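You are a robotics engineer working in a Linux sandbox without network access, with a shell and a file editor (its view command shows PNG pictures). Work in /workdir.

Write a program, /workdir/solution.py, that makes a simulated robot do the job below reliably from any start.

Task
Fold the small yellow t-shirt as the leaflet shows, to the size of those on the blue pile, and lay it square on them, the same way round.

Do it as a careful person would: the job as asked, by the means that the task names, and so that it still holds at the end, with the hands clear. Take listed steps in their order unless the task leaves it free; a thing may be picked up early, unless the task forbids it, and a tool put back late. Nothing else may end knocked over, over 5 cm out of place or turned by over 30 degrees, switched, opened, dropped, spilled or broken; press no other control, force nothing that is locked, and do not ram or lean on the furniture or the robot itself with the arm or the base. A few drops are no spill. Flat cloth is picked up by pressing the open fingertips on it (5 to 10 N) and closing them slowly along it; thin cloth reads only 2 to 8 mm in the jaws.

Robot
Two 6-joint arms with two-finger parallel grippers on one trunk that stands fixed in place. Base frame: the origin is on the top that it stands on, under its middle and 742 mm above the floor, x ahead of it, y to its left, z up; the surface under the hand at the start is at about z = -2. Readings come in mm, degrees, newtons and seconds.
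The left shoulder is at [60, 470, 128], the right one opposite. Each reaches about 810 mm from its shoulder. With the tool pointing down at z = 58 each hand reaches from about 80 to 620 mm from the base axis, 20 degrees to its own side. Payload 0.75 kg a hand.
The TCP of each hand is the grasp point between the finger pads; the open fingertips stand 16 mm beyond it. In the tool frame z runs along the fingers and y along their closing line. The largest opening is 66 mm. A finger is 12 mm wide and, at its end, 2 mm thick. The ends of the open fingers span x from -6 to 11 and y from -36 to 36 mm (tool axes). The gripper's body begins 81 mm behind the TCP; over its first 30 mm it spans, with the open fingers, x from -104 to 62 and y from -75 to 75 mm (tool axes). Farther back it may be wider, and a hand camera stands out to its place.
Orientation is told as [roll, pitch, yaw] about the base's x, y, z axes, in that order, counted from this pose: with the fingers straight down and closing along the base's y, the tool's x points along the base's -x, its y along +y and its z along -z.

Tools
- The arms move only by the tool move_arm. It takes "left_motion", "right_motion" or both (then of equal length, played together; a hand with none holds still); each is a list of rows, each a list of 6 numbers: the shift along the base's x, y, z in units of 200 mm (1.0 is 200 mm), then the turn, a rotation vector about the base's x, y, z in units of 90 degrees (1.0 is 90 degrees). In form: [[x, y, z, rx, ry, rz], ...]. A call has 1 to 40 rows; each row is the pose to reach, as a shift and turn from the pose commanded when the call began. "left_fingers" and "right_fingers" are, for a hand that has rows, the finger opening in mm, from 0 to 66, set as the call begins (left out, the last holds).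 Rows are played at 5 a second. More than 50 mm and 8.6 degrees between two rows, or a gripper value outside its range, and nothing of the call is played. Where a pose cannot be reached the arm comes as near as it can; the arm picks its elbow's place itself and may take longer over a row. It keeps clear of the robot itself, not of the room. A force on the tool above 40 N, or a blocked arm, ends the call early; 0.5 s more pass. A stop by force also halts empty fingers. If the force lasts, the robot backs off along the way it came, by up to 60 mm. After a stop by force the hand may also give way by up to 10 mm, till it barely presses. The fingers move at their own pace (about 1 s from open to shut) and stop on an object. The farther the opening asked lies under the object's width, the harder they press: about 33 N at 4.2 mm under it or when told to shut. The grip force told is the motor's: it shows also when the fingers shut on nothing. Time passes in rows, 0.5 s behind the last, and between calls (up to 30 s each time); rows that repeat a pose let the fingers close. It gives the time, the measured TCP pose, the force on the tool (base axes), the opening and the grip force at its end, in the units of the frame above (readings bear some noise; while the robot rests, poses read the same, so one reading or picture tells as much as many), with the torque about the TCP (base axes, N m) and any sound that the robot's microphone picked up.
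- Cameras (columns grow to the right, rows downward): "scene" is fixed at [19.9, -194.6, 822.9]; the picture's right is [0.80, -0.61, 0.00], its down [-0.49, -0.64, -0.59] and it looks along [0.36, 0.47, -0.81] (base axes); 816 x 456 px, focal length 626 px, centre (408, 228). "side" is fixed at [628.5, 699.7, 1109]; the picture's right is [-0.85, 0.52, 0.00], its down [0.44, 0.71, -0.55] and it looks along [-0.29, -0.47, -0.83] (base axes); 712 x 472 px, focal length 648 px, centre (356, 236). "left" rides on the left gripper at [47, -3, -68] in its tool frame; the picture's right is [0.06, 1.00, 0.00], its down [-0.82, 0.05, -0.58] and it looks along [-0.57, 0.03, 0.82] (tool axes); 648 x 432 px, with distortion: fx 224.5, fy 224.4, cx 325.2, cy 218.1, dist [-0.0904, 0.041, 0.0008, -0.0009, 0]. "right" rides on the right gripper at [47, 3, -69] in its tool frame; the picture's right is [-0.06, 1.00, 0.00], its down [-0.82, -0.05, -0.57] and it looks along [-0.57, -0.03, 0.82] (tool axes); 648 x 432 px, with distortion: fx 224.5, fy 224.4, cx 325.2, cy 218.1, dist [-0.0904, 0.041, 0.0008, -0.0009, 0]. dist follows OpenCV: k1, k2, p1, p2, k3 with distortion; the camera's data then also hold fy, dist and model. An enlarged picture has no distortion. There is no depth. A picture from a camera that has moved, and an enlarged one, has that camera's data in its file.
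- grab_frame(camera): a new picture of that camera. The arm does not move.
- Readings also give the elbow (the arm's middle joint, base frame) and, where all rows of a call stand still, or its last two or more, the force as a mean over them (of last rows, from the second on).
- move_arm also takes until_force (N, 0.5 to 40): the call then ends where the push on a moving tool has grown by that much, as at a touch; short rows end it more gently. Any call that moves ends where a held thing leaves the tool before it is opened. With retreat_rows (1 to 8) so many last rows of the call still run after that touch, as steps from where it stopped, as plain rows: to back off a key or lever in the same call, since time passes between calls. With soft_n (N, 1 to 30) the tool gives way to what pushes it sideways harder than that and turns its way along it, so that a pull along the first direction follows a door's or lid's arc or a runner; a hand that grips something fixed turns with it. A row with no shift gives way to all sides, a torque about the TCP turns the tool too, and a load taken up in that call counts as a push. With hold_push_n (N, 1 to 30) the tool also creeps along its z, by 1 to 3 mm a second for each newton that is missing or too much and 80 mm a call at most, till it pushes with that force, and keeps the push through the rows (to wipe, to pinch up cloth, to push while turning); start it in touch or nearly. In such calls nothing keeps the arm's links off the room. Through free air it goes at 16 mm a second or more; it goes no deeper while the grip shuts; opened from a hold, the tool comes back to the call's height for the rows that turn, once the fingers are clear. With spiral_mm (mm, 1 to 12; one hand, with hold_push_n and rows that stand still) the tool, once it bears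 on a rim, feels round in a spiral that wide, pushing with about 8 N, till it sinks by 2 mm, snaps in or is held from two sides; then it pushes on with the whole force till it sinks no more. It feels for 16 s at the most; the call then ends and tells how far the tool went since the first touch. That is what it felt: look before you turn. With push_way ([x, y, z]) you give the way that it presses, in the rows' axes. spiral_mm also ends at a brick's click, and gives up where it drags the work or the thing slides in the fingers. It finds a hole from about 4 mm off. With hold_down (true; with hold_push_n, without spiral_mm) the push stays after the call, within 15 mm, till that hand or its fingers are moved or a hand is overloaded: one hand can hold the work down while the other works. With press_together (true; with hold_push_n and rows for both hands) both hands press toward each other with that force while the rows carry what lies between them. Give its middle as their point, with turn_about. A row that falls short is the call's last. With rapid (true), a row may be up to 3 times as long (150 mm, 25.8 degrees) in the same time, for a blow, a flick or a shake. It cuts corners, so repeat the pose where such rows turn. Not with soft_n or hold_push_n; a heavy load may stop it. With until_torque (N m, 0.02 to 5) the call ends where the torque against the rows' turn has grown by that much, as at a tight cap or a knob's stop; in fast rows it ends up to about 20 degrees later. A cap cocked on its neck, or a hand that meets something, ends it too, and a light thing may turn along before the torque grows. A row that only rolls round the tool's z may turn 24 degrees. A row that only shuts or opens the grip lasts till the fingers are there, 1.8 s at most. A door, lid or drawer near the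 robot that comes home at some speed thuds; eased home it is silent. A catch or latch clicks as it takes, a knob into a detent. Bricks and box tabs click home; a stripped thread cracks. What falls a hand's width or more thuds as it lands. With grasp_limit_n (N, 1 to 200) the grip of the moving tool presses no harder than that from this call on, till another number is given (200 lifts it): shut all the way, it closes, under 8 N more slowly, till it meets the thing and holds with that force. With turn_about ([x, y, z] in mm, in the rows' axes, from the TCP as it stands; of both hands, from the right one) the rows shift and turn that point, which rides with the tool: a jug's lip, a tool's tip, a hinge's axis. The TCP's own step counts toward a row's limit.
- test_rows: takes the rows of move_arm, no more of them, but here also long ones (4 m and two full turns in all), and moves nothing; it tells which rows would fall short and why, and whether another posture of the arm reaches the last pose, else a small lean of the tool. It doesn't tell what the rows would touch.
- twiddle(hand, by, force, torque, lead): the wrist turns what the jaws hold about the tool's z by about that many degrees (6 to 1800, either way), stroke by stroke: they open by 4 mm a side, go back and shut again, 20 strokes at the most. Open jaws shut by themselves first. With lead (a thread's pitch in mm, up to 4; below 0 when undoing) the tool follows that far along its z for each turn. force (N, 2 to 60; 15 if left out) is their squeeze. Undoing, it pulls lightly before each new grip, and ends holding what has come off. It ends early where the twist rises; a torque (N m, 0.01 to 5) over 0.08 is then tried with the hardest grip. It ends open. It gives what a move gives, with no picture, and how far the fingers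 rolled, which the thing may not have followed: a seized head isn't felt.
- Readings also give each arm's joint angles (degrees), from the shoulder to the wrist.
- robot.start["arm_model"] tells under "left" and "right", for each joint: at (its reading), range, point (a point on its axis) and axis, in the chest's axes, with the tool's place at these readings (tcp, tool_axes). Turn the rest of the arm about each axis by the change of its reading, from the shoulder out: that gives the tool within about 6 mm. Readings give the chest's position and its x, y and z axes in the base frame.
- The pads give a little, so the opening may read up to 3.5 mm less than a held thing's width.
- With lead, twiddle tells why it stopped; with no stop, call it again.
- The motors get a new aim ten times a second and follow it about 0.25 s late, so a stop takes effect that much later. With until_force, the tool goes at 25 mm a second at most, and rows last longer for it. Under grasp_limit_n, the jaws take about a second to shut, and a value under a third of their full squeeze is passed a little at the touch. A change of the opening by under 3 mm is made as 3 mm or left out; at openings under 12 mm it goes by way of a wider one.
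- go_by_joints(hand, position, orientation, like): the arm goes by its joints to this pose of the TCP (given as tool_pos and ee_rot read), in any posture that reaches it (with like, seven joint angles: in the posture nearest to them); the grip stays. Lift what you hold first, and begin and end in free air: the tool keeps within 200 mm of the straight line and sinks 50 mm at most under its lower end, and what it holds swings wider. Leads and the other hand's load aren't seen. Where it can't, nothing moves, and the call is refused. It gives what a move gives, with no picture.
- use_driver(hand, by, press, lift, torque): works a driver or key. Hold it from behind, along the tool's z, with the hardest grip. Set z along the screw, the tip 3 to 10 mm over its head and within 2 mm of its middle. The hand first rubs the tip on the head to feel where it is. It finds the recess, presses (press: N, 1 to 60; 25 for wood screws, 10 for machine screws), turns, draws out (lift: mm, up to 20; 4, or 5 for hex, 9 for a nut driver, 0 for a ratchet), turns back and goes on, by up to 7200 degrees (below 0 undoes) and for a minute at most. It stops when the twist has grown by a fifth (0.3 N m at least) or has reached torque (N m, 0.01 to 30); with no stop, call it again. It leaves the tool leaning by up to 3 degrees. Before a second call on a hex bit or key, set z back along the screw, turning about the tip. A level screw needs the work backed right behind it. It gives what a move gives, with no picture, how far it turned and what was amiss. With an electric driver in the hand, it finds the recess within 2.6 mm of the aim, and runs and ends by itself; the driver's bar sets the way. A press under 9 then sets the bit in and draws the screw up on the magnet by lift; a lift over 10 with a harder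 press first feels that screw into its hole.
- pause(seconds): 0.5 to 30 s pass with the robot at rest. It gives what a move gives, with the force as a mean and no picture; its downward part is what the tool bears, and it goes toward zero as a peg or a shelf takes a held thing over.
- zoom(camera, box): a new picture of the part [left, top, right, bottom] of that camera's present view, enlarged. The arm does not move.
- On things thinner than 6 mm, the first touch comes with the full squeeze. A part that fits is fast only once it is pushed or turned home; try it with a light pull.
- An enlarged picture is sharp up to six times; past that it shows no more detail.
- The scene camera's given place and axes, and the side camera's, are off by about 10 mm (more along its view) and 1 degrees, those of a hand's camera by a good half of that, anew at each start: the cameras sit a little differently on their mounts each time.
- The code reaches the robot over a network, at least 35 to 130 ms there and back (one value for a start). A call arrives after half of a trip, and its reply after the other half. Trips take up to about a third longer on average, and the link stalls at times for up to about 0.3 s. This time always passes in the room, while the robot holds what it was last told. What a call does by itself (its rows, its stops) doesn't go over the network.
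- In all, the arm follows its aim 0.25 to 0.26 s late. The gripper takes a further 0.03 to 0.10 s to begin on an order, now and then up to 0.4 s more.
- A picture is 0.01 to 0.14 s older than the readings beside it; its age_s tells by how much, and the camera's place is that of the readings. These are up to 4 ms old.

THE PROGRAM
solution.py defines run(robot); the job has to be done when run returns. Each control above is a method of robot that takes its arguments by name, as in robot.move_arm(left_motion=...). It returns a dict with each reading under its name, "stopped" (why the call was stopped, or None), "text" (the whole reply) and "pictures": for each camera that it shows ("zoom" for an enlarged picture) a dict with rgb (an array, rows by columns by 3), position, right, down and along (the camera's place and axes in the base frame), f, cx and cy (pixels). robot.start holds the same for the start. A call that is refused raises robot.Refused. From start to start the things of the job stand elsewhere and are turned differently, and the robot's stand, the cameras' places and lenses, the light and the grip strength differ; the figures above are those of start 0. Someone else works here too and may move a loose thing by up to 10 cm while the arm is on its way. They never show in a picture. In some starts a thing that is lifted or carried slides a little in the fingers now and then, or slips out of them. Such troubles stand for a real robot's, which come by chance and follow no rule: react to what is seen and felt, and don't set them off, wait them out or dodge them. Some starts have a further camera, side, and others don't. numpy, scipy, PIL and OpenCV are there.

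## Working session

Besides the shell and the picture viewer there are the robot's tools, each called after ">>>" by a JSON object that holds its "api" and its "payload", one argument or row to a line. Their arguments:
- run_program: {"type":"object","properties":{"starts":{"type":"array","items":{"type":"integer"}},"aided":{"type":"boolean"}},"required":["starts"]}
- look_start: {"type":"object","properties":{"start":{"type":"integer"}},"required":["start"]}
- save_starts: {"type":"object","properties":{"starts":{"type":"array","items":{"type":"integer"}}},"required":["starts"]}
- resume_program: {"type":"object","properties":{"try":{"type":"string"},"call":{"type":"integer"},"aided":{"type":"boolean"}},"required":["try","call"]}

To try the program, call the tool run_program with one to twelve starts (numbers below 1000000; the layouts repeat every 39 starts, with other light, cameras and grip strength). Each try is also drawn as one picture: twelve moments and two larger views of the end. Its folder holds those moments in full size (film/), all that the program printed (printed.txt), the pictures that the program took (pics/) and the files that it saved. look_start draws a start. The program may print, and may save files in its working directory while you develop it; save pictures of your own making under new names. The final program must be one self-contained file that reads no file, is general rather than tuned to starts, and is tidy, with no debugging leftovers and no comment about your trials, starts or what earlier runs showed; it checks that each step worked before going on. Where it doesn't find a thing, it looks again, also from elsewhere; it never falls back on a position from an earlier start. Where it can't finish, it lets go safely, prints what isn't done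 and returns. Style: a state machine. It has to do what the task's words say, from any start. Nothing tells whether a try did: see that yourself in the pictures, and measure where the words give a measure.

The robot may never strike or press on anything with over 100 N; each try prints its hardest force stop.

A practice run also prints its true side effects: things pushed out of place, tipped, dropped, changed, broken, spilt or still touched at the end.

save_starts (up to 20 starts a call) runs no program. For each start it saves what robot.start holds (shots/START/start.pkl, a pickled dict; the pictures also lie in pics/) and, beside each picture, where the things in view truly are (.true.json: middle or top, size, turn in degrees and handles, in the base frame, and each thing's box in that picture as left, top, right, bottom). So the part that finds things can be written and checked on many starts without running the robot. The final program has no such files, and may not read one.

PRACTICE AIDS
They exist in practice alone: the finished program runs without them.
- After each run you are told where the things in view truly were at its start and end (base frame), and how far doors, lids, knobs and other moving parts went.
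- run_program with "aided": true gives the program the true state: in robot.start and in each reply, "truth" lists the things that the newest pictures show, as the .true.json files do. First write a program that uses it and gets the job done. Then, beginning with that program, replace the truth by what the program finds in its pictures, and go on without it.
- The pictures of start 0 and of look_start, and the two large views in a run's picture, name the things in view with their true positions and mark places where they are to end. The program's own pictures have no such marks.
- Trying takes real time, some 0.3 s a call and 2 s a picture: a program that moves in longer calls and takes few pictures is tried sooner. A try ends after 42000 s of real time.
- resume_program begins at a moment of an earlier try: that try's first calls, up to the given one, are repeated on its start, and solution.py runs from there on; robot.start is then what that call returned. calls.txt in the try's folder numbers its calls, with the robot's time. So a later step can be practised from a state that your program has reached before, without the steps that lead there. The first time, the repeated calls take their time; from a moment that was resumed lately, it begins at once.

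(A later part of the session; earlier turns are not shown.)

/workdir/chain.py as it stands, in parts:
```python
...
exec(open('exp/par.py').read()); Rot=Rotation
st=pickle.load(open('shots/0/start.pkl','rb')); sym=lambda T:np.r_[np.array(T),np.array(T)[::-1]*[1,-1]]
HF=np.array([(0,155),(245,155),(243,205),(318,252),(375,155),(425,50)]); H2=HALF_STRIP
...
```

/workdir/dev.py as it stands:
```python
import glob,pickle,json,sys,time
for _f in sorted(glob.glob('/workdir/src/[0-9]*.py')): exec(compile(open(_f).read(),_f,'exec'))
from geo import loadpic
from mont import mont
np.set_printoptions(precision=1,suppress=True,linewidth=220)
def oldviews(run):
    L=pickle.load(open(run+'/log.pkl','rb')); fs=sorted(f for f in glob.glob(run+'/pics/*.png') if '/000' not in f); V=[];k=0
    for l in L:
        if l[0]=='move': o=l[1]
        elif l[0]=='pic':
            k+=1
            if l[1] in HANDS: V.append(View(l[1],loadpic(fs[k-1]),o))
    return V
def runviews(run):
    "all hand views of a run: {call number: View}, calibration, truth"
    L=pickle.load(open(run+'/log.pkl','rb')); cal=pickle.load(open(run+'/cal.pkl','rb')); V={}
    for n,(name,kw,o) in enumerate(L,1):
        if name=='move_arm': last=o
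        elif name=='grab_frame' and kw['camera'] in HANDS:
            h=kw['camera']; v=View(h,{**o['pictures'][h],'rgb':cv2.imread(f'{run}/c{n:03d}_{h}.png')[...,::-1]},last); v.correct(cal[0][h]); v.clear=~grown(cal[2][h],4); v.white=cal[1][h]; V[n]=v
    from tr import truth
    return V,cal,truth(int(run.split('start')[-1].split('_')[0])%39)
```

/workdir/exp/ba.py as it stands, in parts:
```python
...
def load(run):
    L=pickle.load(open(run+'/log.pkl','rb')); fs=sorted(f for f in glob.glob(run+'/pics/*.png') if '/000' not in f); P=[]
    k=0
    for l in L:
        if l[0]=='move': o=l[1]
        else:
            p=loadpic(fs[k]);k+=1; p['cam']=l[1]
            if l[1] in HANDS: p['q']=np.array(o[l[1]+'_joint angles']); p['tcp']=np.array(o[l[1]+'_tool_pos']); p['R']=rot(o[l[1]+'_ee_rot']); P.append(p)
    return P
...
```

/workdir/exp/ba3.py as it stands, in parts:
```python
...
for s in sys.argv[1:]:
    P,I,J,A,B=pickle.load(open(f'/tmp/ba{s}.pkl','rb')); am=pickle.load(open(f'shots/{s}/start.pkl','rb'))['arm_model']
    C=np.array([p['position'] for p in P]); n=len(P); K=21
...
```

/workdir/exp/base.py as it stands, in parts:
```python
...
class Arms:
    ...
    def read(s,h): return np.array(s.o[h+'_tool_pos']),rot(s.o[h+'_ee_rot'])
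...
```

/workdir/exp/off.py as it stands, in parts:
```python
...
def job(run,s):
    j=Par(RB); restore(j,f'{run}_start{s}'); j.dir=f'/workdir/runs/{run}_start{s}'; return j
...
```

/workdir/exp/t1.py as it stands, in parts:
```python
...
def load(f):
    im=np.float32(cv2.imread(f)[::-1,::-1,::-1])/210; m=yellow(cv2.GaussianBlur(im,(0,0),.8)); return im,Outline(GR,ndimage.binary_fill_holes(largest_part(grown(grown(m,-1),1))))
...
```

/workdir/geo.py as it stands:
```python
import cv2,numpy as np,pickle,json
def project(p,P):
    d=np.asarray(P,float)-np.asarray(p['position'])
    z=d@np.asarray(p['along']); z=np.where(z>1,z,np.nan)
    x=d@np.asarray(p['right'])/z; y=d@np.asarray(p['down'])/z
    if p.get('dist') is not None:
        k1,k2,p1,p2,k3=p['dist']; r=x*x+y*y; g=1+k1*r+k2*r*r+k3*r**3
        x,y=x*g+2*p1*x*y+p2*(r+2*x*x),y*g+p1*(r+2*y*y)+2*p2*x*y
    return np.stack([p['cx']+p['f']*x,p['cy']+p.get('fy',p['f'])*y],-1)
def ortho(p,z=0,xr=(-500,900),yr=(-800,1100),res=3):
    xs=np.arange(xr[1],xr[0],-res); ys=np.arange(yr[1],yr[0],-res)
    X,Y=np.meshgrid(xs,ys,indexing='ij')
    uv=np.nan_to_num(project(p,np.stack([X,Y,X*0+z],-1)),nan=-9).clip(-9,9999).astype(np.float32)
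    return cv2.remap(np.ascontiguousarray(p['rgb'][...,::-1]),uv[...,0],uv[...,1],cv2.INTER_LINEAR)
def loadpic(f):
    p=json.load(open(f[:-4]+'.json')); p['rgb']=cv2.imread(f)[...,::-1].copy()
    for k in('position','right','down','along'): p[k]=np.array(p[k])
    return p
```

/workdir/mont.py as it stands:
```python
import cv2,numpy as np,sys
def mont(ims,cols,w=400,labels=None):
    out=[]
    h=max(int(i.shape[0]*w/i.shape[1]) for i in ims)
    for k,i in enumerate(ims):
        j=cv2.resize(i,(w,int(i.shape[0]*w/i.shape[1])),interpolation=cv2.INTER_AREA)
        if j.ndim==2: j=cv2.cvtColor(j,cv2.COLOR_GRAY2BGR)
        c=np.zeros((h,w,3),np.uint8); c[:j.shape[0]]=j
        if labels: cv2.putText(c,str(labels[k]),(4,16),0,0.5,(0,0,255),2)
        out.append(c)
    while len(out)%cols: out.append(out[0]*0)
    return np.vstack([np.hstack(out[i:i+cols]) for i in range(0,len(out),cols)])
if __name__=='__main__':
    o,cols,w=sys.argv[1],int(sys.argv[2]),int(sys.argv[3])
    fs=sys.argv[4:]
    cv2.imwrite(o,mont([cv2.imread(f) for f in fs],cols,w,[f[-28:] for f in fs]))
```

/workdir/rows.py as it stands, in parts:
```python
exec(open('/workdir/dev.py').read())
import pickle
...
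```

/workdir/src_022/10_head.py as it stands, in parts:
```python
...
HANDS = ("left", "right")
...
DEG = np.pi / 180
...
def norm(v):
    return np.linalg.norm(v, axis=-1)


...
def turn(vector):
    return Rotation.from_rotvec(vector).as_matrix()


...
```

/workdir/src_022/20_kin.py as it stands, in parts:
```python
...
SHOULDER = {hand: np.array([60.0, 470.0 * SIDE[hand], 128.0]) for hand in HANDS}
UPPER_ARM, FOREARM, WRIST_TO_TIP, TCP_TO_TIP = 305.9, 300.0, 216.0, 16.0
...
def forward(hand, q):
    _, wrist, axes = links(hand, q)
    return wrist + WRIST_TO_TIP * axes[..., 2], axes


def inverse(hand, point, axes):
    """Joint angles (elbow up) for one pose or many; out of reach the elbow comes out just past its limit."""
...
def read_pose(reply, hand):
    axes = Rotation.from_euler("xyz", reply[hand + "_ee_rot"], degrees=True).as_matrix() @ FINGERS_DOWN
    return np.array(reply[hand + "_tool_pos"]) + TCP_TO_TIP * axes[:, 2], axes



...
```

View /workdir/v/a.png

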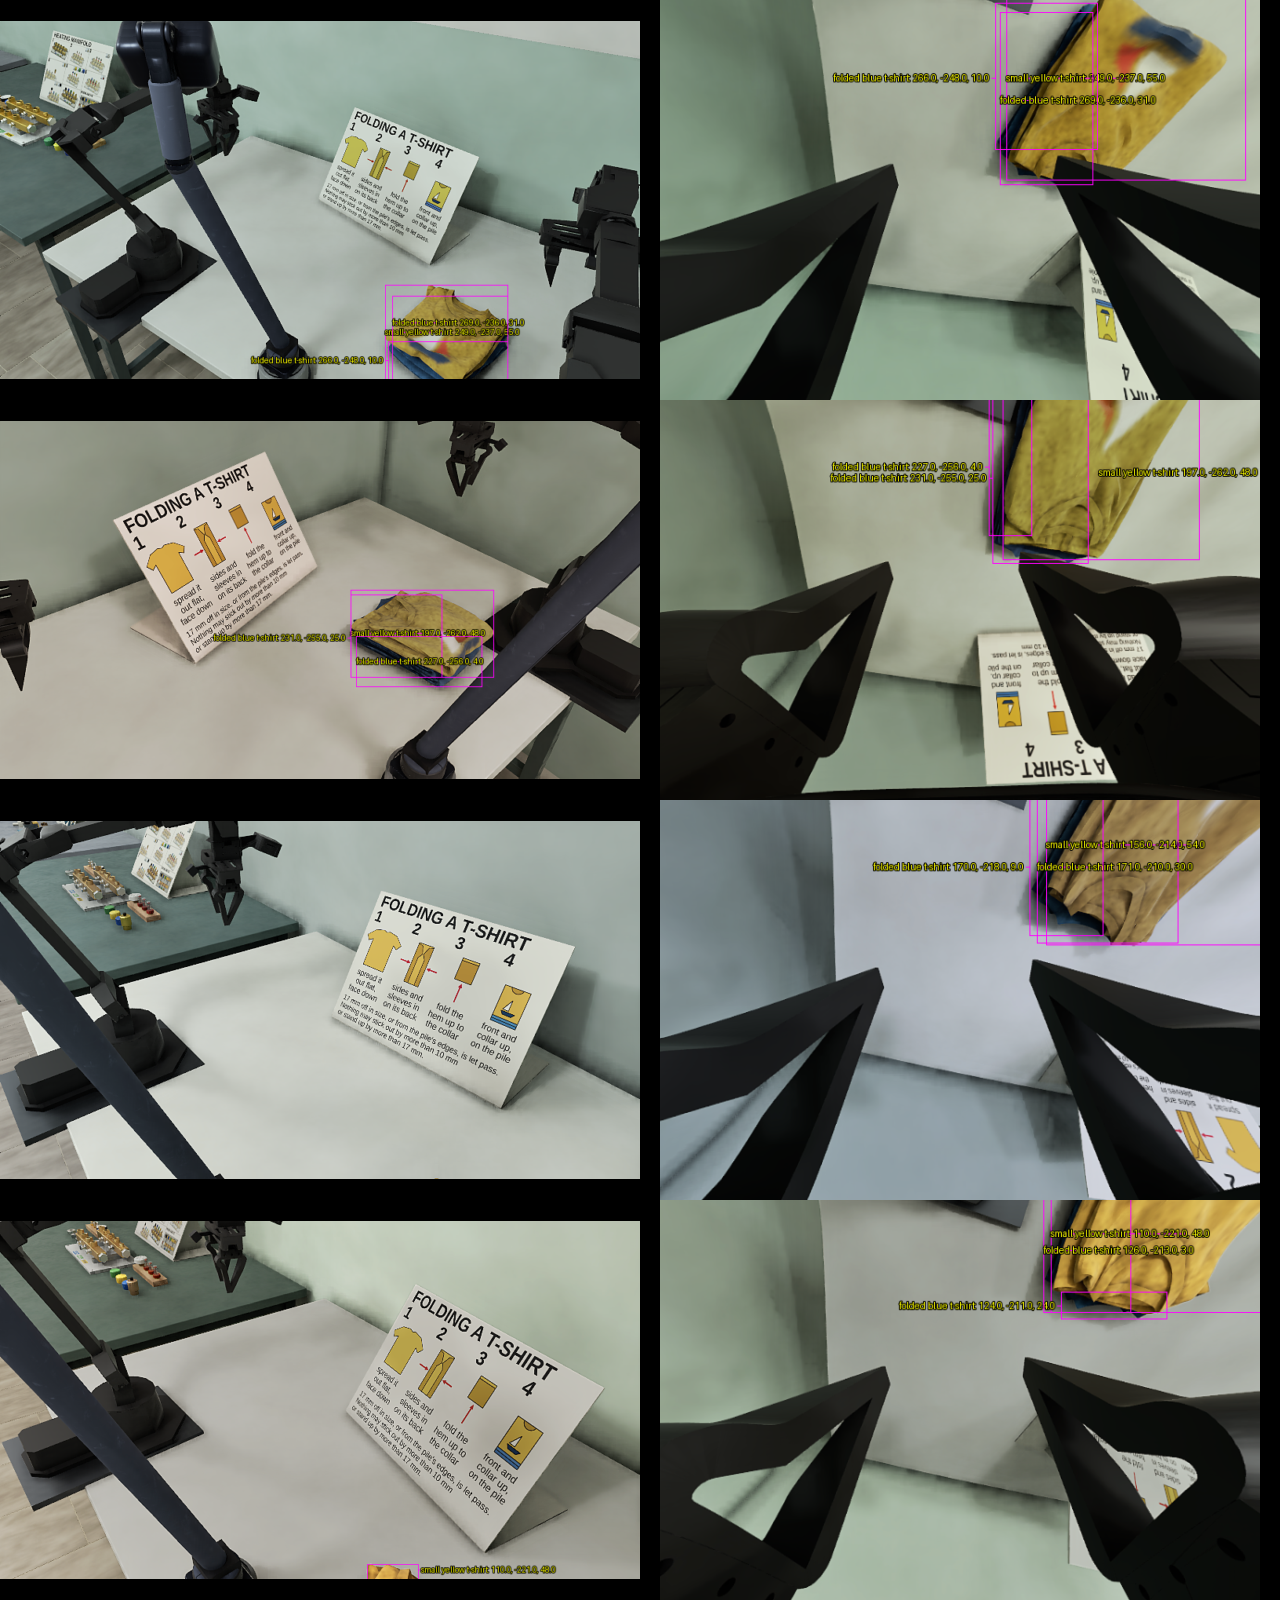

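```bash
cd /workdir && cat src/40_calib.py src/30_view.py; cat > exp/sag.py <<'E'
exec(open('/workdir/exp/off.py').read())
rows=[]
for d in sorted(glob.glob('runs/02[012]_start*')):
    if not os.path.exists(d+'/cal.pkl'): continue
    try: j=job(d[5:8],d.split('start')[-1])
    except Exception as x: continue
    L=pickle.load(open(d+'/log.pkl','rb')); e=j.arms.errors
    for nm,kw,o in L:
        if kw.get('hold_push_n')==5:
            for h in HANDS:
                if h+'_motion' in kw and .7<o[h+'_gripper_width']<3.6:
                    p,A=forward(h,inverse(h,*read_pose(o,h))+e[h][:6]); rows.append((h=='left',norm(p[:2]-SHOULDER[h][:2]),p[2]-j.hands.level[h],np.arccos(-A[2,2])/DEG,j.hands.level[h]-j.planner.table))
R=np.array(rows); R=R[abs(R[:,2])<14]
for l in (1,0):
    for a in range(200,760,80):
        m=(R[:,0]==l)&(R[:,1]>=a)&(R[:,1]<a+80)
        if m.any(): print(l,a,m.sum(),R[m,2].mean().round(1),R[m,2].std().round(1),R[m,3].mean().round())
E
python3 exp/sag.py; for s in 1366 1369 1371 1376 1377 1385 1388 1372 1367; do echo == $s; grep -h -B3 "on pile" runs/022_start$s/notes.txt | grep "on pile\|tools\|truth" | cut -c1-170; done
```

```text
# ---------------------------------------------------------------- calibration

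ERROR_SPREAD = np.r_[np.array([1.5, 0.7, 0.8, 4, 2, 3, 0.5, 0.5, 0.5]) * DEG, 5, 5, 8]
FINGER_CORNERS = np.array([[7.5, -33.0, 0.0], [7.5, 33.0, 0.0]])


def finger_mask(views):
    """The fingers are what stays dark in all pictures of one hand."""
    bright = np.sort([view.rgb.max(2) for view in views], 0)[-2]
    dark = bright < 0.58 * np.median(bright[:150])
    dark[:120] = False
    return grown(grown(dark, -1), 1)


def finger_corners(mask, view):
    """Pixels of the fingertips' near inner corners."""
    point, axes = view.mount
    middle = -point @ axes
    split = view.matrix[0, 2] + view.matrix[0, 0] * middle[0] / middle[2]
    corners = []
    for sign in (-1, 1):
        score = np.where(sign * (columns - split) > 0, rows + 0.6 * sign * columns, np.inf)
        best = score < score.min() + 0.7
        corners.append([columns[best].mean() - 0.8 * sign, rows[best].mean() - 0.8])
    return np.array(corners)


def features(view):
    """Keypoints' rays and descriptors, from the plain picture and from its view from above."""
    sift = cv2.SIFT_create(1200, contrastThreshold=0.008)
    grid = Grid((-150, -500), (520, 500), 1.5)
    grey = cv2.cvtColor(view.rgb, cv2.COLOR_RGB2GRAY)
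    clear = grown(view.clear, -8)
    flat, flat_clear = view.laid_on(at_height(grid.xy, 25.0), grey, clear)
    found = []
    for image, mask in ((grey, clear), (flat, grown(flat_clear > 0.99, -4))):
        points, descriptors = sift.detectAndCompute(image, mask.astype(np.uint8))
        if len(points) < 2:
            found.append(None)
            continue
        pixels = np.array([point.pt for point in points]) - 0.25
        if image is flat:
            pixels = view.project(at_height(grid.place(pixels), 25.0))
        found.append((view.local_rays(pixels), descriptors))
    return found


def match_views(views):
    """Arrays (first view, second view, ray in the first, ray in the second) of like keypoints."""
    found = [features(view) for view in views]
    matcher, matches = cv2.BFMatcher(), []
    for i, j in itertools.combinations(range(len(views)), 2):
        if norm(views[i].position - views[j].position) < 40:
            continue
        for one, two in zip(found[i], found[j]):
            if one is None or two is None:
                continue
            pairs = [(a.queryIdx, a.trainIdx) for a, b in matcher.knnMatch(one[1], two[1], 2)
                     if a.distance < 0.72 * b.distance]
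            if len(pairs) < 5:
                continue
            first, second = np.transpose(pairs)
            a, b = one[0][first], two[0][second]
            miss, _, depth = meet(views[i].position, a @ views[i].axes.T,
                                  views[j].position, b @ views[j].axes.T)
            good = np.flatnonzero((abs(miss) < 0.15) & (depth > 80) & (depth < 2500))
            matches += [(i, j, a[k], b[k]) for k in good[::1 + len(good) // 40]]
    return [np.array(column) for column in zip(*matches)]


def meet(origin_a, a, origin_b, b):
    """For pairs of rays: the angle by which they miss, where they meet, and how far off that is."""
    across, base = np.cross(a, b), origin_b - origin_a
    off_a, off_b = np.cross(base, a), np.cross(base, b)
    size = (across ** 2).sum(-1) + 1e-9
    far_a, far_b = (off_b * across).sum(-1) / size, (off_a * across).sum(-1) / size
    miss = (base * across).sum(-1) / np.sqrt((off_a ** 2 + off_b ** 2).sum(-1))
    point = (origin_a + far_a[:, None] * a + origin_b + far_b[:, None] * b) / 2
    return miss, point, np.minimum(far_a, far_b)


def points_in_space(views):
    """The points that views with true camera places agree on."""
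    matches = match_views(views)
    if not matches:
        return np.zeros((0, 3))
    first, second, ray_a, ray_b = matches
    position, axes = np.array([view.position for view in views]), np.array([view.axes for view in views])
    a, b = np.einsum("nij,nj->ni", axes[first], ray_a), np.einsum("nij,nj->ni", axes[second], ray_b)
    miss, points, _ = meet(position[first], a, position[second], b)
    return points[(abs(miss) < 0.012) & (norm(a - b) > 0.15)]


def calibrate(views, fingers):
    """Finds the joints' offsets and the cameras' mounts that make all pictures agree.

    Returns the errors for each hand, and the points in space that the pictures agree on.
    """
    matches = match_views(views)
    if not matches:
        return None, np.zeros((0, 3))
    first, second, ray_a, ray_b = matches
    own = {hand: [k for k, view in enumerate(views) if view.hand == hand] for hand in HANDS}
    joints = np.array([view.joints for view in views])
    mount_point, mount_axes = (np.array([view.mount[k] for view in views]) for k in (0, 1))
    sample = {hand: views[own[hand][-1]] for hand in HANDS}
    tip_rays = {hand: view.local_rays(finger_corners(fingers[hand], view))
                for hand, view in sample.items()}

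    def evaluate(x):
        position, axes, tips = np.zeros((len(views), 3)), np.zeros((len(views), 3, 3)), []
        for hand, errors in zip(HANDS, x.reshape(2, -1) * ERROR_SPREAD):
            k, twist = own[hand], turn(errors[6:9])
            point, tool = forward(hand, joints[k] + errors[:6])
            position[k] = point + np.einsum("nij,nj->ni", tool, mount_point[k] + errors[9:])
            axes[k] = tool @ twist @ mount_axes[k]
            seen = unit(FINGER_CORNERS - sample[hand].mount[0] - errors[9:])
            tips.append(seen @ twist @ sample[hand].mount[1] - tip_rays[hand])
        a, b = np.einsum("nij,nj->ni", axes[first], ray_a), np.einsum("nij,nj->ni", axes[second], ray_b)
        miss, points, _ = meet(position[first], a, position[second], b)
        return miss, np.ravel(tips), points, norm(a - b)

    def residuals(x, scale):
        miss, tips = evaluate(x)[:2]
        return np.r_[0.5 * np.sign(miss) * np.sqrt(np.log1p((miss / scale) ** 2)), tips / 0.003, x]

    x = np.zeros(2 * len(ERROR_SPREAD))
    for scale in (0.04, 0.012, 0.005, 0.0025):
        x = least_squares(residuals, x, args=(scale,), max_nfev=20).x
    miss, _, points, spread = evaluate(x)
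    errors = dict(zip(HANDS, x.reshape(2, -1) * ERROR_SPREAD))
    return errors, points[(abs(miss) < 0.003) & (spread > 0.15)]


# ---------------------------------------------------------------- pictures

class Grid:
    """A map of the table seen from above: rows run along x, columns along y."""

    def __init__(self, low, high, cell):
        self.low, self.cell = np.array(low, float), cell
        self.xy = np.stack(np.meshgrid(*(np.arange(a, b, cell) for a, b in zip(low, high)),
                                       indexing="ij"), -1)
        self.shape = self.xy.shape[:2]

    def pixel(self, xy):
        return ((np.asarray(xy)[..., :2] - self.low) / self.cell)[..., ::-1]

    def place(self, pixel):
        return self.low + self.cell * np.asarray(pixel)[..., ::-1]

    def sample(self, image, xy):
        index = np.moveaxis(np.atleast_2d(self.pixel(xy))[..., ::-1], -1, 0)
        values = ndimage.map_coordinates(image, index, order=1, mode="nearest", output=float)
        return values.reshape(np.shape(xy)[:-1])

    def fill(self, polygon):
        image = np.zeros(self.shape, np.uint8)
        cv2.fillPoly(image, [np.int32(np.round(self.pixel(polygon) * 16))], 1, shift=4)
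        return image > 0


def disc(radius):
    return cv2.getStructuringElement(cv2.MORPH_ELLIPSE, (2 * radius + 1,) * 2)


def grown(mask, radius):
    change = cv2.dilate if radius > 0 else cv2.erode
    return change(mask.astype(np.uint8), disc(abs(radius))) > 0


def largest_part(mask):
    labels, count = ndimage.label(mask)
    if count == 0:
        return mask
    return labels == 1 + np.argmax(np.bincount(labels.ravel())[1:])


class View:
    """A hand camera's picture with the camera's place."""

    def __init__(self, hand, picture, reply):
        self.hand, self.rgb = hand, np.ascontiguousarray(picture["rgb"])
        self.matrix = np.array([[picture["f"], 0, picture["cx"]],
                                [0, picture.get("fy", picture["f"]), picture["cy"]], [0, 0, 1.0]])
        self.dist = np.array(picture.get("dist", np.zeros(5)), float)
        self.position = np.array(picture["position"], float)
        self.axes = np.column_stack([picture[name] for name in ("right", "down", "along")])
        point, axes = read_pose(reply, hand)
        self.joints = inverse(hand, point, axes)
        self.mount = (axes.T @ (self.position - point), axes.T @ self.axes)
        self.clear, self.white = np.ones(self.rgb.shape[:2], bool), np.full(3, 200.0)

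    def correct(self, errors):
        """Moves the camera to its true place, given the joints' offsets and the mount's errors."""
        point, axes = forward(self.hand, self.joints + errors[:6])
        self.position = point + axes @ (self.mount[0] + errors[9:])
        self.axes = axes @ turn(errors[6:9]) @ self.mount[1]

    def project(self, points):
        local = (points - self.position) @ self.axes
        depth = np.maximum(local[..., 2], 1e-3)
        x, y = np.clip(local[..., 0] / depth, -9, 9), np.clip(local[..., 1] / depth, -9, 9)
        k1, k2, p1, p2, k3 = self.dist
        r = x * x + y * y
        gain = 1 + r * (k1 + r * (k2 + r * k3))
        bent = np.stack([x * gain + 2 * p1 * x * y + p2 * (r + 2 * x * x),
                         y * gain + 2 * p2 * x * y + p1 * (r + 2 * y * y)], -1)
        return np.clip(bent * np.diag(self.matrix)[:2] + self.matrix[:2, 2] - 0.5, -9999, 9999)

    def local_rays(self, pixels):
        pixels = np.float64(pixels).reshape(-1, 1, 2) + 0.5
        flat = cv2.undistortPointsIter(pixels, self.matrix, self.dist, None, None, (3, 30, 1e-9))
        return unit(at_height(flat.reshape(-1, 2), 1.0))

    def on_level(self, pixels, z):
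        rays = self.local_rays(pixels) @ self.axes.T
        return (self.position + rays * ((z - self.position[2]) / rays[:, 2])[:, None])[:, :2]

    def laid_on(self, points, *images):
        """The images of this view, laid on a grid of points."""
        pixels = np.float32(self.project(points))
        return [cv2.remap(np.float32(image) if image.dtype == bool else image, pixels, None,
                          cv2.INTER_LINEAR) for image in images]

    def colours_at(self, points):
        """The colours on a grid of points as shares of the table's white, and where they are seen."""
        image, clear = self.laid_on(points, np.float32((self.rgb + 4.0) / (self.white + 4)), self.clear)
        return image, clear > 0.99

    def colours(self, grid, z):
        return self.colours_at(at_height(grid.xy, z))


def table_white(views):
    pixels = np.concatenate([view.rgb[:170:3, ::3].reshape(-1, 3) for view in views])
    return np.median(pixels[pixels.min(1) >= np.percentile(pixels.min(1), 60)], 0)


def mosaic(views, grid, z):
    """The views joined on the level z, each place taken from those that see it most steeply."""
    total, weights = 0.0, 1e-9
    for view in views:
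        image, seen = view.colours(grid, z)
        steepness = unit(at_height(grid.xy, z) - view.position)[..., 2]
        weight = np.minimum(cv2.distanceTransform(np.uint8(seen), cv2.DIST_L2, 3) / 12, 1) * steepness ** 12
        total, weights = total + image * weight[..., None], weights + weight
    return np.float32(total / weights[..., None])


def is_yellow(image):
    red, green, blue = np.moveaxis(cv2.GaussianBlur(image, (0, 0), 0.8), -1, 0)
    return (blue < 0.66 * np.minimum(red, 1.15 * green)) & (red > 0.12)


def is_blue(image):
    red, green, blue = np.moveaxis(cv2.GaussianBlur(image, (0, 0), 0.8), -1, 0)
    return (blue > 1.35 * red) & (blue > red + 0.12) & (blue > green)

1 200 23 1.2 1.3 2.0
1 280 31 1.7 0.8 1.0
1 360 23 2.3 2.1 5.0
1 440 41 2.2 2.0 6.0
1 520 26 2.3 1.8 7.0
1 600 18 4.1 3.0 26.0
1 680 1 -2.5 0.0 36.0
0 200 17 0.8 1.4 2.0
0 280 14 2.5 2.8 6.0
0 360 27 3.2 2.2 8.0
0 440 22 1.8 2.0 5.0
0 520 39 2.3 2.3 10.0
0 600 25 5.1 3.0 31.0
0 680 6 6.8 1.9 43.0
== 1366
  tools (array([-42, -60, -67]), array([ 82,   4, -56])) (array([-69, -39, -60]), array([ 64,   3, -76]))
  truth own [[-17, -213, 204], [-35, -280, 193], [-6, -298, 123], [-31, -266, 123]] neck [-32.0, -257.0, 212.0] open 0.09 top 224.0 {}
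  on pile [array([-25,  62, 165]), array([-25, -60, 172])]
  tools (array([-22, -60, -76]), array([ 94,   4, -31])) (array([-55,  -4, -83]), array([ 83,   4, -55]))
  truth own [[179, -201, 66], [173, -264, 53], [101, -292, 45], [109, -252, 53]] neck [165.0, -245.0, 69.0] open 0.24 top 88.0 {}
  on pile [array([169,  61,  25]), array([174, -61,  25])]
== 1369
  tools (array([-44, -51, -72]), array([ 81,  10, -57])) (array([-77, -12, -61]), array([ 61,   8, -78]))
  truth own [[-42, -134, 187], [-23, -248, 197], [-16, -232, 125], [0, -241, 147]] neck [-10.0, -220.0, 199.0] open 0.08 top 223.0 {}
  on pile [array([-26,  64, 173]), array([-25, -57, 172])]
  tools (array([-45, -52, -71]), array([ 80,   9, -58])) (array([-57, -10, -81]), array([ 80,  10, -57]))
  truth own [[168, -110, 64], [180, -223, 60], [117, -216, 50], [141, -224, 39]] neck [191.0, -200.0, 70.0] open 0.22 top 91.0 {}
  on pile [array([173,  64,  40]), array([167, -55,  43])]
== 1371
  tools (array([-49, -63, -59]), array([ 81, -10, -56])) (array([-67,  42, -60]), array([ 63,  -8, -76]))
  truth own [[152, -145, 222], [135, -259, 208], [129, -256, 153], [156, -222, 102]] neck [133.0, -211.0, 228.0] open 0.09 top 231.0 {}
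  on pile [array([-23,  62, 163]), array([-25, -57, 177])]
  tools (array([-13, -72, -67]), array([ 94,  11, -31])) (array([-47,  38, -79]), array([ 82, -11, -55]))
  truth own [[327, -169, 84], [334, -287, 52], [271, -278, 51], [234, -235, 46]] neck [322.0, -239.0, 77.0] open 0.24 top 90.0 {}
  on pile [array([163,  63,  23]), array([179, -57,  25])]
== 1376
  tools (array([-50, -70, -49]), array([ 61,  11, -78])) (array([-68, -34, -64]), array([ 58,  27, -76]))
  truth own [[71, -253, 216], [62, -307, 198], [41, -276, 139], [82, -295, 122]] neck [59.0, -271.0, 200.0] open 0.08 top 218.0 {}
  on pile [array([-25,  51, 167]), array([-25, -71, 150])]
  tools (array([-31, -69, -64]), array([ 80,  15, -56])) (array([-54, -11, -82]), array([ 81,  15, -55]))
  truth own [[261, -222, 90], [241, -271, 89], [202, -245, 53], [193, -276, 43]] neck [244.0, -238.0, 82.0] open 0.23 top 101.0 {}
  on pile [array([169,  51,  38]), array([148, -71,  45])]
== 1377
  tools (array([-50, -43, -75]), array([ 83,  -2, -54])) (array([-77,   1, -62]), array([ 62,  -3, -77]))
  truth own [[46, -163, 228], [25, -237, 203], [17, -210, 159], [38, -231, 167]] neck [23.0, -202.0, 216.0] open 0.08 top 228.0 {}
  on pile [array([-25,  64, 169]), array([-25, -57, 176])]
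  tools (array([-26, -44, -85]), array([ 95,  -3, -28])) (array([-56,   0, -82]), array([ 82,  -4, -56]))
  truth own [[245, -171, 84], [234, -246, 52], [190, -217, 59], [198, -241, 48]] neck [225.0, -211.0, 66.0] open 0.23 top 85.0 {}
  on pile [array([175,  64,  22]), array([179, -54,  21])]
== 1385
  tools (array([-52, -69, -48]), array([ 79, -21, -56])) (array([-77, -15, -60]), array([-61,   1,  78]))
  truth own [[44, -155, 206], [17, -213, 194], [18, -197, 108], [13, -250, 127]] neck [8.0, -225.0, 209.0] open 0.08 top 218.0 {}
  on pile [array([-25,  58, 159]), array([-25, -64, 168])]
  tools (array([-38, -72, -56]), array([ 91, -24, -30])) (array([-55,  15, -81]), array([-78,  21,  57]))
  truth own [[219, -201, 89], [212, -266, 75], [134, -223, 61], [141, -280, 49]] neck [187.0, -272.0, 87.0] open 0.23 top 97.0 {}
  on pile [array([159,  58,  41]), array([164, -62,  43])]
== 1388
  tools (array([-61, -37, -69]), array([-78,  24,  56])) (array([-79, -14, -58]), array([ 60, -21, -76]))
  truth own [[8, -117, 206], [-39, -214, 201], [-14, -190, 113], [-34, -230, 140]] neck [-22.0, -199.0, 215.0] open 0.08 top 226.0 {}
  on pile [array([-26,  65, 166]), array([-25, -58, 179])]
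  tools (array([-41, -56, -71]), array([-90,  29,  30])) (array([-58,  -2, -81]), array([ 78, -26, -55]))
  truth own [[189, -178, 77], [155, -280, 64], [91, -220, 47], [103, -272, 43]] neck [165.0, -263.0, 86.0] open 0.24 top 95.0 {}
  on pile [array([167,  64,  39]), array([176, -57,  45])]
== 1372
  tools (array([-42, -45, -78]), array([ 81,  18, -55])) (array([-73, -17, -65]), array([ 64,  14, -75]))
  truth own [[-57, -180, 210], [-37, -242, 199], [-37, -242, 105], [-53, -177, 115]] neck [-54.0, -182.0, 196.0] open 0.07 top 217.0 {}
  on pile [array([-24,  65, 156]), array([-25, -57, 162])]
  tools (array([-42, -46, -77]), array([ 81,  17, -55])) (array([-55,   3, -83]), array([ 82,  17, -53]))
  truth own [[125, -138, 94], [150, -205, 86], [72, -215, 50], [74, -147, 45]] neck [128.0, -140.0, 80.0] open 0.21 top 101.0 {}
  on pile [array([158,  65,  38]), array([159, -57,  45])]
== 1367
  tools (array([ 56,  -7, -82]), array([-81,  12, -56])) (array([ 54,  38, -73]), array([-82,  11, -55]))
  truth own [[284, 84, 0], [237, 30, -2], [331, 194, 108], [306, 177, 102]] neck [330.0, 196.0, 205.0] open 0.23 top 230.0 {}
  on pile [array([-24, -62, 179]), array([-26,  64, 170])]
  tools (array([  5,  17, -98]), array([-98,  15,  -2])) (array([ 32,  43, -84]), array([-94,  13, -29]))
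  truth own [[286, 90, 1], [236, 31, 1], [216, 204, 45], [228, 190, 52]] neck [129.0, 223.0, 60.0] open 0.28 top 81.0 {}
  on pile [array([179, -61,  24]), array([173,  63,  23])]
```

```bash
cd /workdir && G=1 T=1 W=640 O=v/a.png python3 crop.py 022 4 450 1382/0-999 1377/0-160; grep -h -B7 -A3 TROUBLE runs/022_start1382/notes.txt runs/022_start1377/notes.txt runs/022_start1388/notes.txt | cut -c1-260
```

```text
#64 83.4s/392 rows 4 l:[360 -24  -3] F[-0.1 -1.   7.3] w36.0/0 r:[ 367 -471    2] F[1.1 0.1 1.4] w36.0/0 
#65 84.2s/401 rows 1 r:[ 366 -470   -1] F[ 1.2 -0.2  2.3] w36.0/0 
#66 85.0s/409 rows 1 r:[ 367 -470   -2] F[ 0.8 -0.5  4.8] w35.7/0 
#67 85.8s/417 rows 1 r:[ 368 -470   -3] F[-2.1  0.  12.5] w36.0/0 
#68 91.4s/483 rows 1 l:[360 -24  -4] F[-0.4  0.1  6.1] w2.9/26 r:[ 363 -470   -3] F[0.9 0.  7.2] w6.4/3 
#69 94.4s/517 rows 15 l:[188 121 320] F[ 1.3 -3.8  2.8] w2.6/26 r:[ 107 -317  309] F[-0.1 -0.1 -2.5] w3.8/26 
   !! right hand out of reach, approached as far as the arm can: row 12 (row 12: joint 5 at its end (1 is at the shoulder); short by 43.0 mm and 5.0 degrees)
TROUBLE spread_by_ends the left hand did not get there 
#70 95.6s/529 rows 1 l:[186 123 320] F[ 1.8 -2.9  2.9] w29.6/0 
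#71 96.6s/539 rows 2 l:[184 127 393] F[-1.6  2.9 -3.8] w29.6/0 
#72 98.3s/556 rows 6 l:[268 427 271] F[ 1.5 -1.1  2.4] w29.6/0 
--
ROUND 4 area 109415 like 0.97 len [322.7 251.5] print False -> lay_by_hem
#97 123.6s/707 rows 7 l:[442 204  41] F[ 0.5 -0.3  1.6] w32.0/0 r:[375 -87  42] F[0.6 0.6 0.6] w32.0/0 
#98 125.0s/717 rows 4 l:[443 203   3] F[-0.2  0.7 14.4] w32.0/1 r:[379 -79   6] F[-2.4 -3.   7.5] w32.0/0 
#99 130.5s/806 rows 1 l:[439 202   3] F[-0.2 -1.6  6.3] w3.2/3 r:[379 -77   6] F[-2.4 -1.3  6.3] w4.0/5 
#100 133.8s/840 rows 14 l:[ -7 250 471] F[-0.4 -0.6 -2.1] w2.9/2 r:[ 33 -22 459] F[-0.1 -0.3 -2.3] w3.6/4 
#101 136.3s/861 rows 23 l:[ 42 269 384] F[ 0.4 -1.7  2.2] w2.9/2 r:[ 94 -24 377] F[-0.5  0.8  1.1] w3.6/4 
   !! left hand out of reach, approached as far as the arm can: row 7 (row 7: joint 5 at its end (1 is at the shoulder); short by 8.0 mm and 4.0 degrees)
TROUBLE lay_by_hem the left hand did not get there 
#102 137.5s/869 rows 1 r:[ 96 -24 373] F[ 0.8 -2.5 -2.2] w29.5/0 
#103 138.6s/877 rows 3 r:[ 95 -22 424] F[0.3 1.7 1.7] w29.5/0 
#104 140.6s/887 rows 7 r:[ 290 -410  269] F[2.3 0.1 0.9] w29.5/0 
--
#44 pic left
#45 pic right
#46 58.8s/120 rows 3 l:[223 180 304] F[-2.   3.3 -3.9] w65.9/0 r:[ 226 -200  305] F[-1.8 -3.  -2.4] w66.0/0 
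#47 pic left
#48 pic right
#49 60.7s/124 rows 2 l:[230 233 378] F[-1.  -0.3 -2. ] w65.9/0 r:[ 231 -222  337] F[ 0.2  0.  -1.4] w66.0/0 
   !! right hand out of reach, approached as far as the arm can: row 2 (row 2: joint 5 at its end (1 is at the shoulder); short by 51.0 mm and 7.0 degrees)
TROUBLE make_room the right hand did not get there 
#50 61.9s/125 rows 1 l:[230 234 382] F[ 1.5 -3.   3.9] w29.9/0 r:[ 232 -223  338] F[ 0.   0.5 -1.4] w30.0/0 
#51 63.1s/126 rows 3 l:[230 234 446] F[ 0.9 -0.3 -2.1] w29.9/0 r:[ 233 -222  400] F[ 0.   0.3 -2.3] w30.0/0 
#52 64.3s/127 rows 3 l:[231 217 367] F[ 1.9 -2.1  3.3] w65.9/0 r:[ 227 -179  369] F[-0.2 -1.4  0.5] w66.0/0 
```

View /workdir/v/a.png

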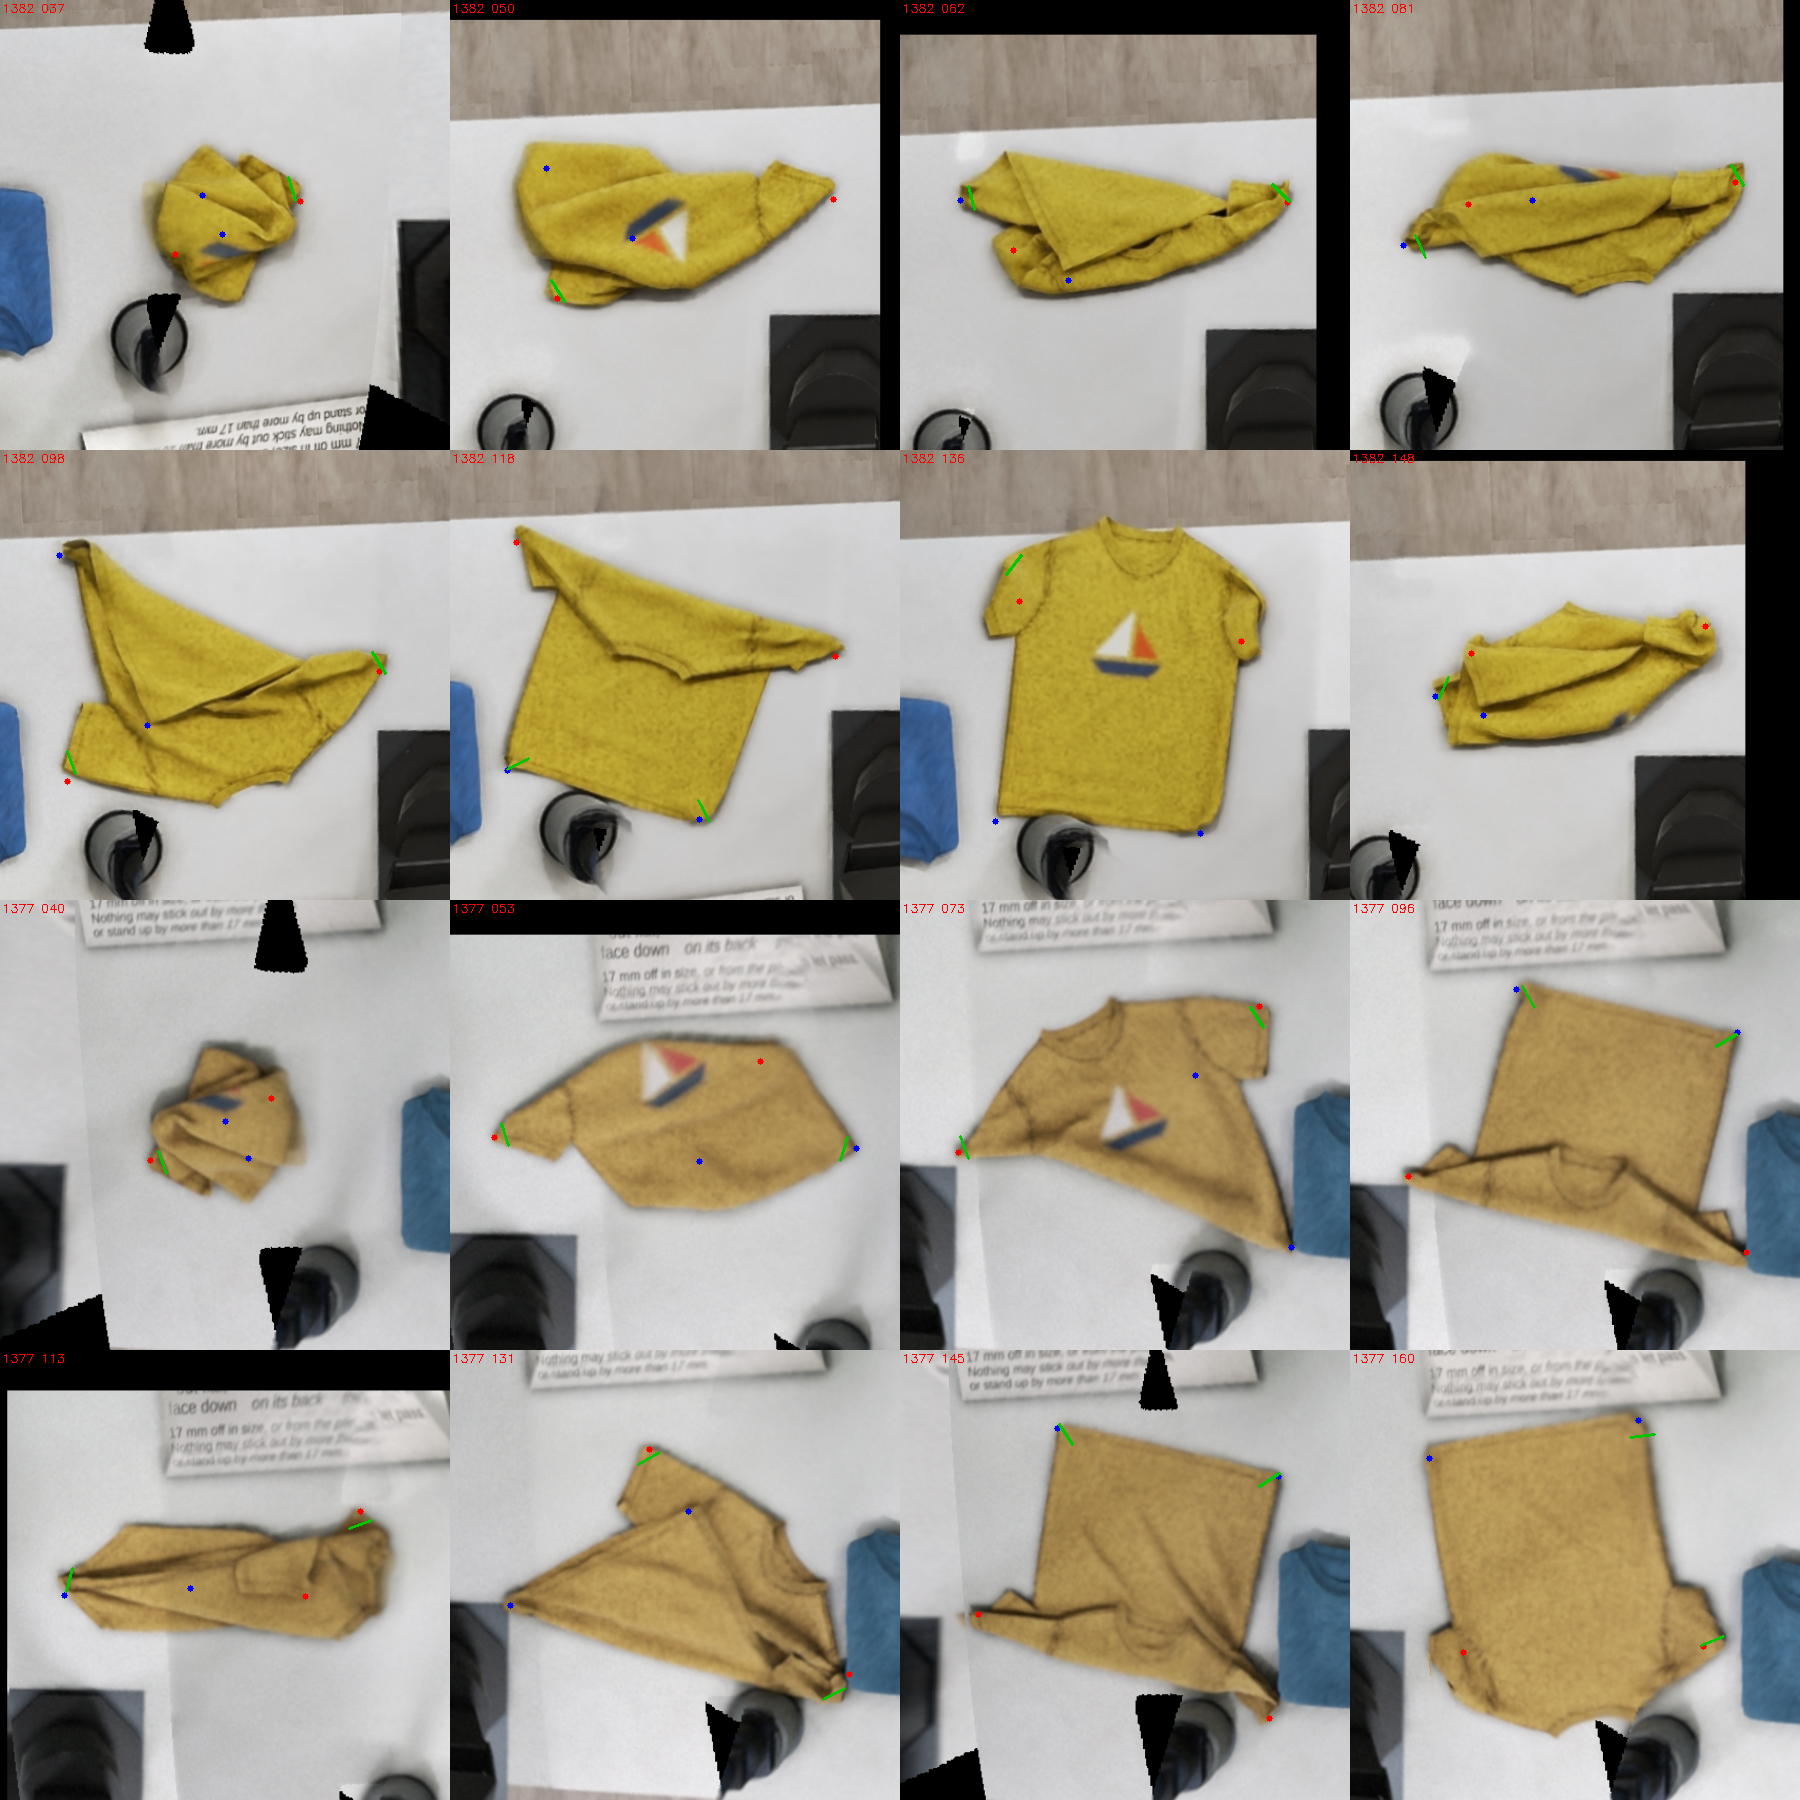

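```bash
cd /workdir && cat > exp/j5.py <<'E'
exec(open('/workdir/dev.py').read())
import pickle,glob,re
np.set_printoptions(linewidth=200)
print([j['range'] for j in pickle.load(open('shots/0/start.pkl','rb'))['arm_model']['left']['joints']] if 'joints' in pickle.load(open('shots/0/start.pkl','rb'))['arm_model']['left'] else pickle.load(open('shots/0/start.pkl','rb'))['arm_model']['left'])
for d in sorted(glob.glob('runs/02[012]_start*')):
  L=pickle.load(open(f'{d}/log.pkl','rb'))
  for n,(nm,kw,o) in enumerate(L):
    if nm=='move_arm' and 'out of reach' in o['text']:
      b=L[n-1][2]; l=[l for l in o['text'].split('\n') if 'out of reach' in l][0]; h=l.split()[0]; print(d[5:],n+1,kw.get('rapid'),h,l[l.index('(row'):],len(kw[h+'_motion']))
      k0=int(re.findall(r'row (\d+)',l)[0]); p,A=read_pose(b,h)
      for k in range(max(0,k0-3),min(k0+1,len(kw[h+'_motion']))):
        r=np.array(kw[h+'_motion'][k]); B=turn(r[3:]*np.pi/2)@A; q=p+200*r[:3]+TCP_TO_TIP*(B-A)[:,2]; print('    ',k+1,np.int_(q),np.int_(inverse(h,q,B)/DEG))
      print('     before',b[h+'_joint angles'],'end',o[h+'_joint angles'])
E
python3 exp/j5.py | cut -c1-250
```

```text
{'at': [19.44, -16.32, 0.0, 82.16, -0.01, 114.61, 19.4], 'range': [[-175.0, 175.0], [-104.0, 70.0], [0.0, 0.0], [2.0, 178.0], [-175.0, 175.0], [-105.0, 126.0], [-175.0, 175.0]], 'point': [[60.0, 470.0, -48.0], [60.0, 470.0, 0.0], [60.0, 470.0, 0.0], 
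020_start1287 157 None left (row 1: the arm would meet the robot's body; short by 3.0 mm and 0.0 degrees) 1
     1 [231 435   3] [  3  -4 141 -16  48 119]
     before [-3.9, -15.8, 0.0, 152.2, 16.5, 48.6, -119.2] end [-3.9, -15.8, 0.0, 152.2, 16.5, 48.6, -119.2]
020_start1295 69 None left (row 4: the arm would meet the robot's body; short by 4.0 mm and 0.0 degrees) 4
     2 [241 480  10] [   1   -8  141    1   45 -103]
     3 [241 479   4] [   1   -7  142    1   43 -103]
     4 [241 479   0] [   1   -6  142    1   41 -103]
     before [-1.8, -26.3, 0.0, 150.4, -1.6, 53.8, 103.4] end [-1.8, -18.1, 0.0, 153.4, -1.8, 42.6, 103.5]
020_start1299 194 None left (row 1: the arm would meet the robot's body; short by 11.0 mm and 0.0 degrees) 4
     1 [125 372  46] [-61   4 129   2  80   9]
     2 [125 372  36] [-61   6 130   2  78   9]
     before [59.9, -8.5, 0.0, 138.1, -3.1, 85.1, -10.8] end [60.6, -7.4, 0.0, 139.4, -3.0, 82.7, -10.2]
020_start1299 207 None left (row 1: the arm would meet the robot's body; short by 14.0 mm and 0.0 degrees) 4
     1 [126 370  43] [-57   7 128   0  81   6]
     2 [126 370  33] [-57   9 128   0  78   6]
     before [59.5, -6.3, 0.0, 137.7, 0.4, 85.4, -5.9] end [59.0, -5.5, 0.0, 138.3, 0.0, 84.0, -6.0]
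020_start1299 220 None left (row 1: the arm would meet the robot's body; short by 16.0 mm and 0.0 degrees) 4
     1 [127 374  45] [-61   6 129   3  81  10]
     2 [127 374  35] [-61   8 129   3  78  10]
     before [62.2, -6.7, 0.0, 137.6, -3.4, 85.7, -11.2] end [62.2, -6.2, 0.0, 138.4, -3.6, 84.3, -11.2]
020_start1303 55 True right (row 8: the arm would meet the robot's body; short by 21.0 mm and 0.0 degrees) 8Traceback (most recent call last):
  File "/workdir/exp/j5.py", line 10, in <module>
    k0=int(re.findall(r'row (\d+)',l)[0]); p,A=read_pose(b,h)
                                               ~~~~~~~~~^^^^^
  File "/workdir/src/20_kin.py", line 60, in read_pose
    axes = Rotation.from_euler("xyz", reply[hand + "_ee_rot"], degrees=True).as_matrix() @ FINGERS_DOWN
                                      ~~~~~^^^^^^^^^^^^^^^^^^
KeyError: 'right_ee_rot'
```

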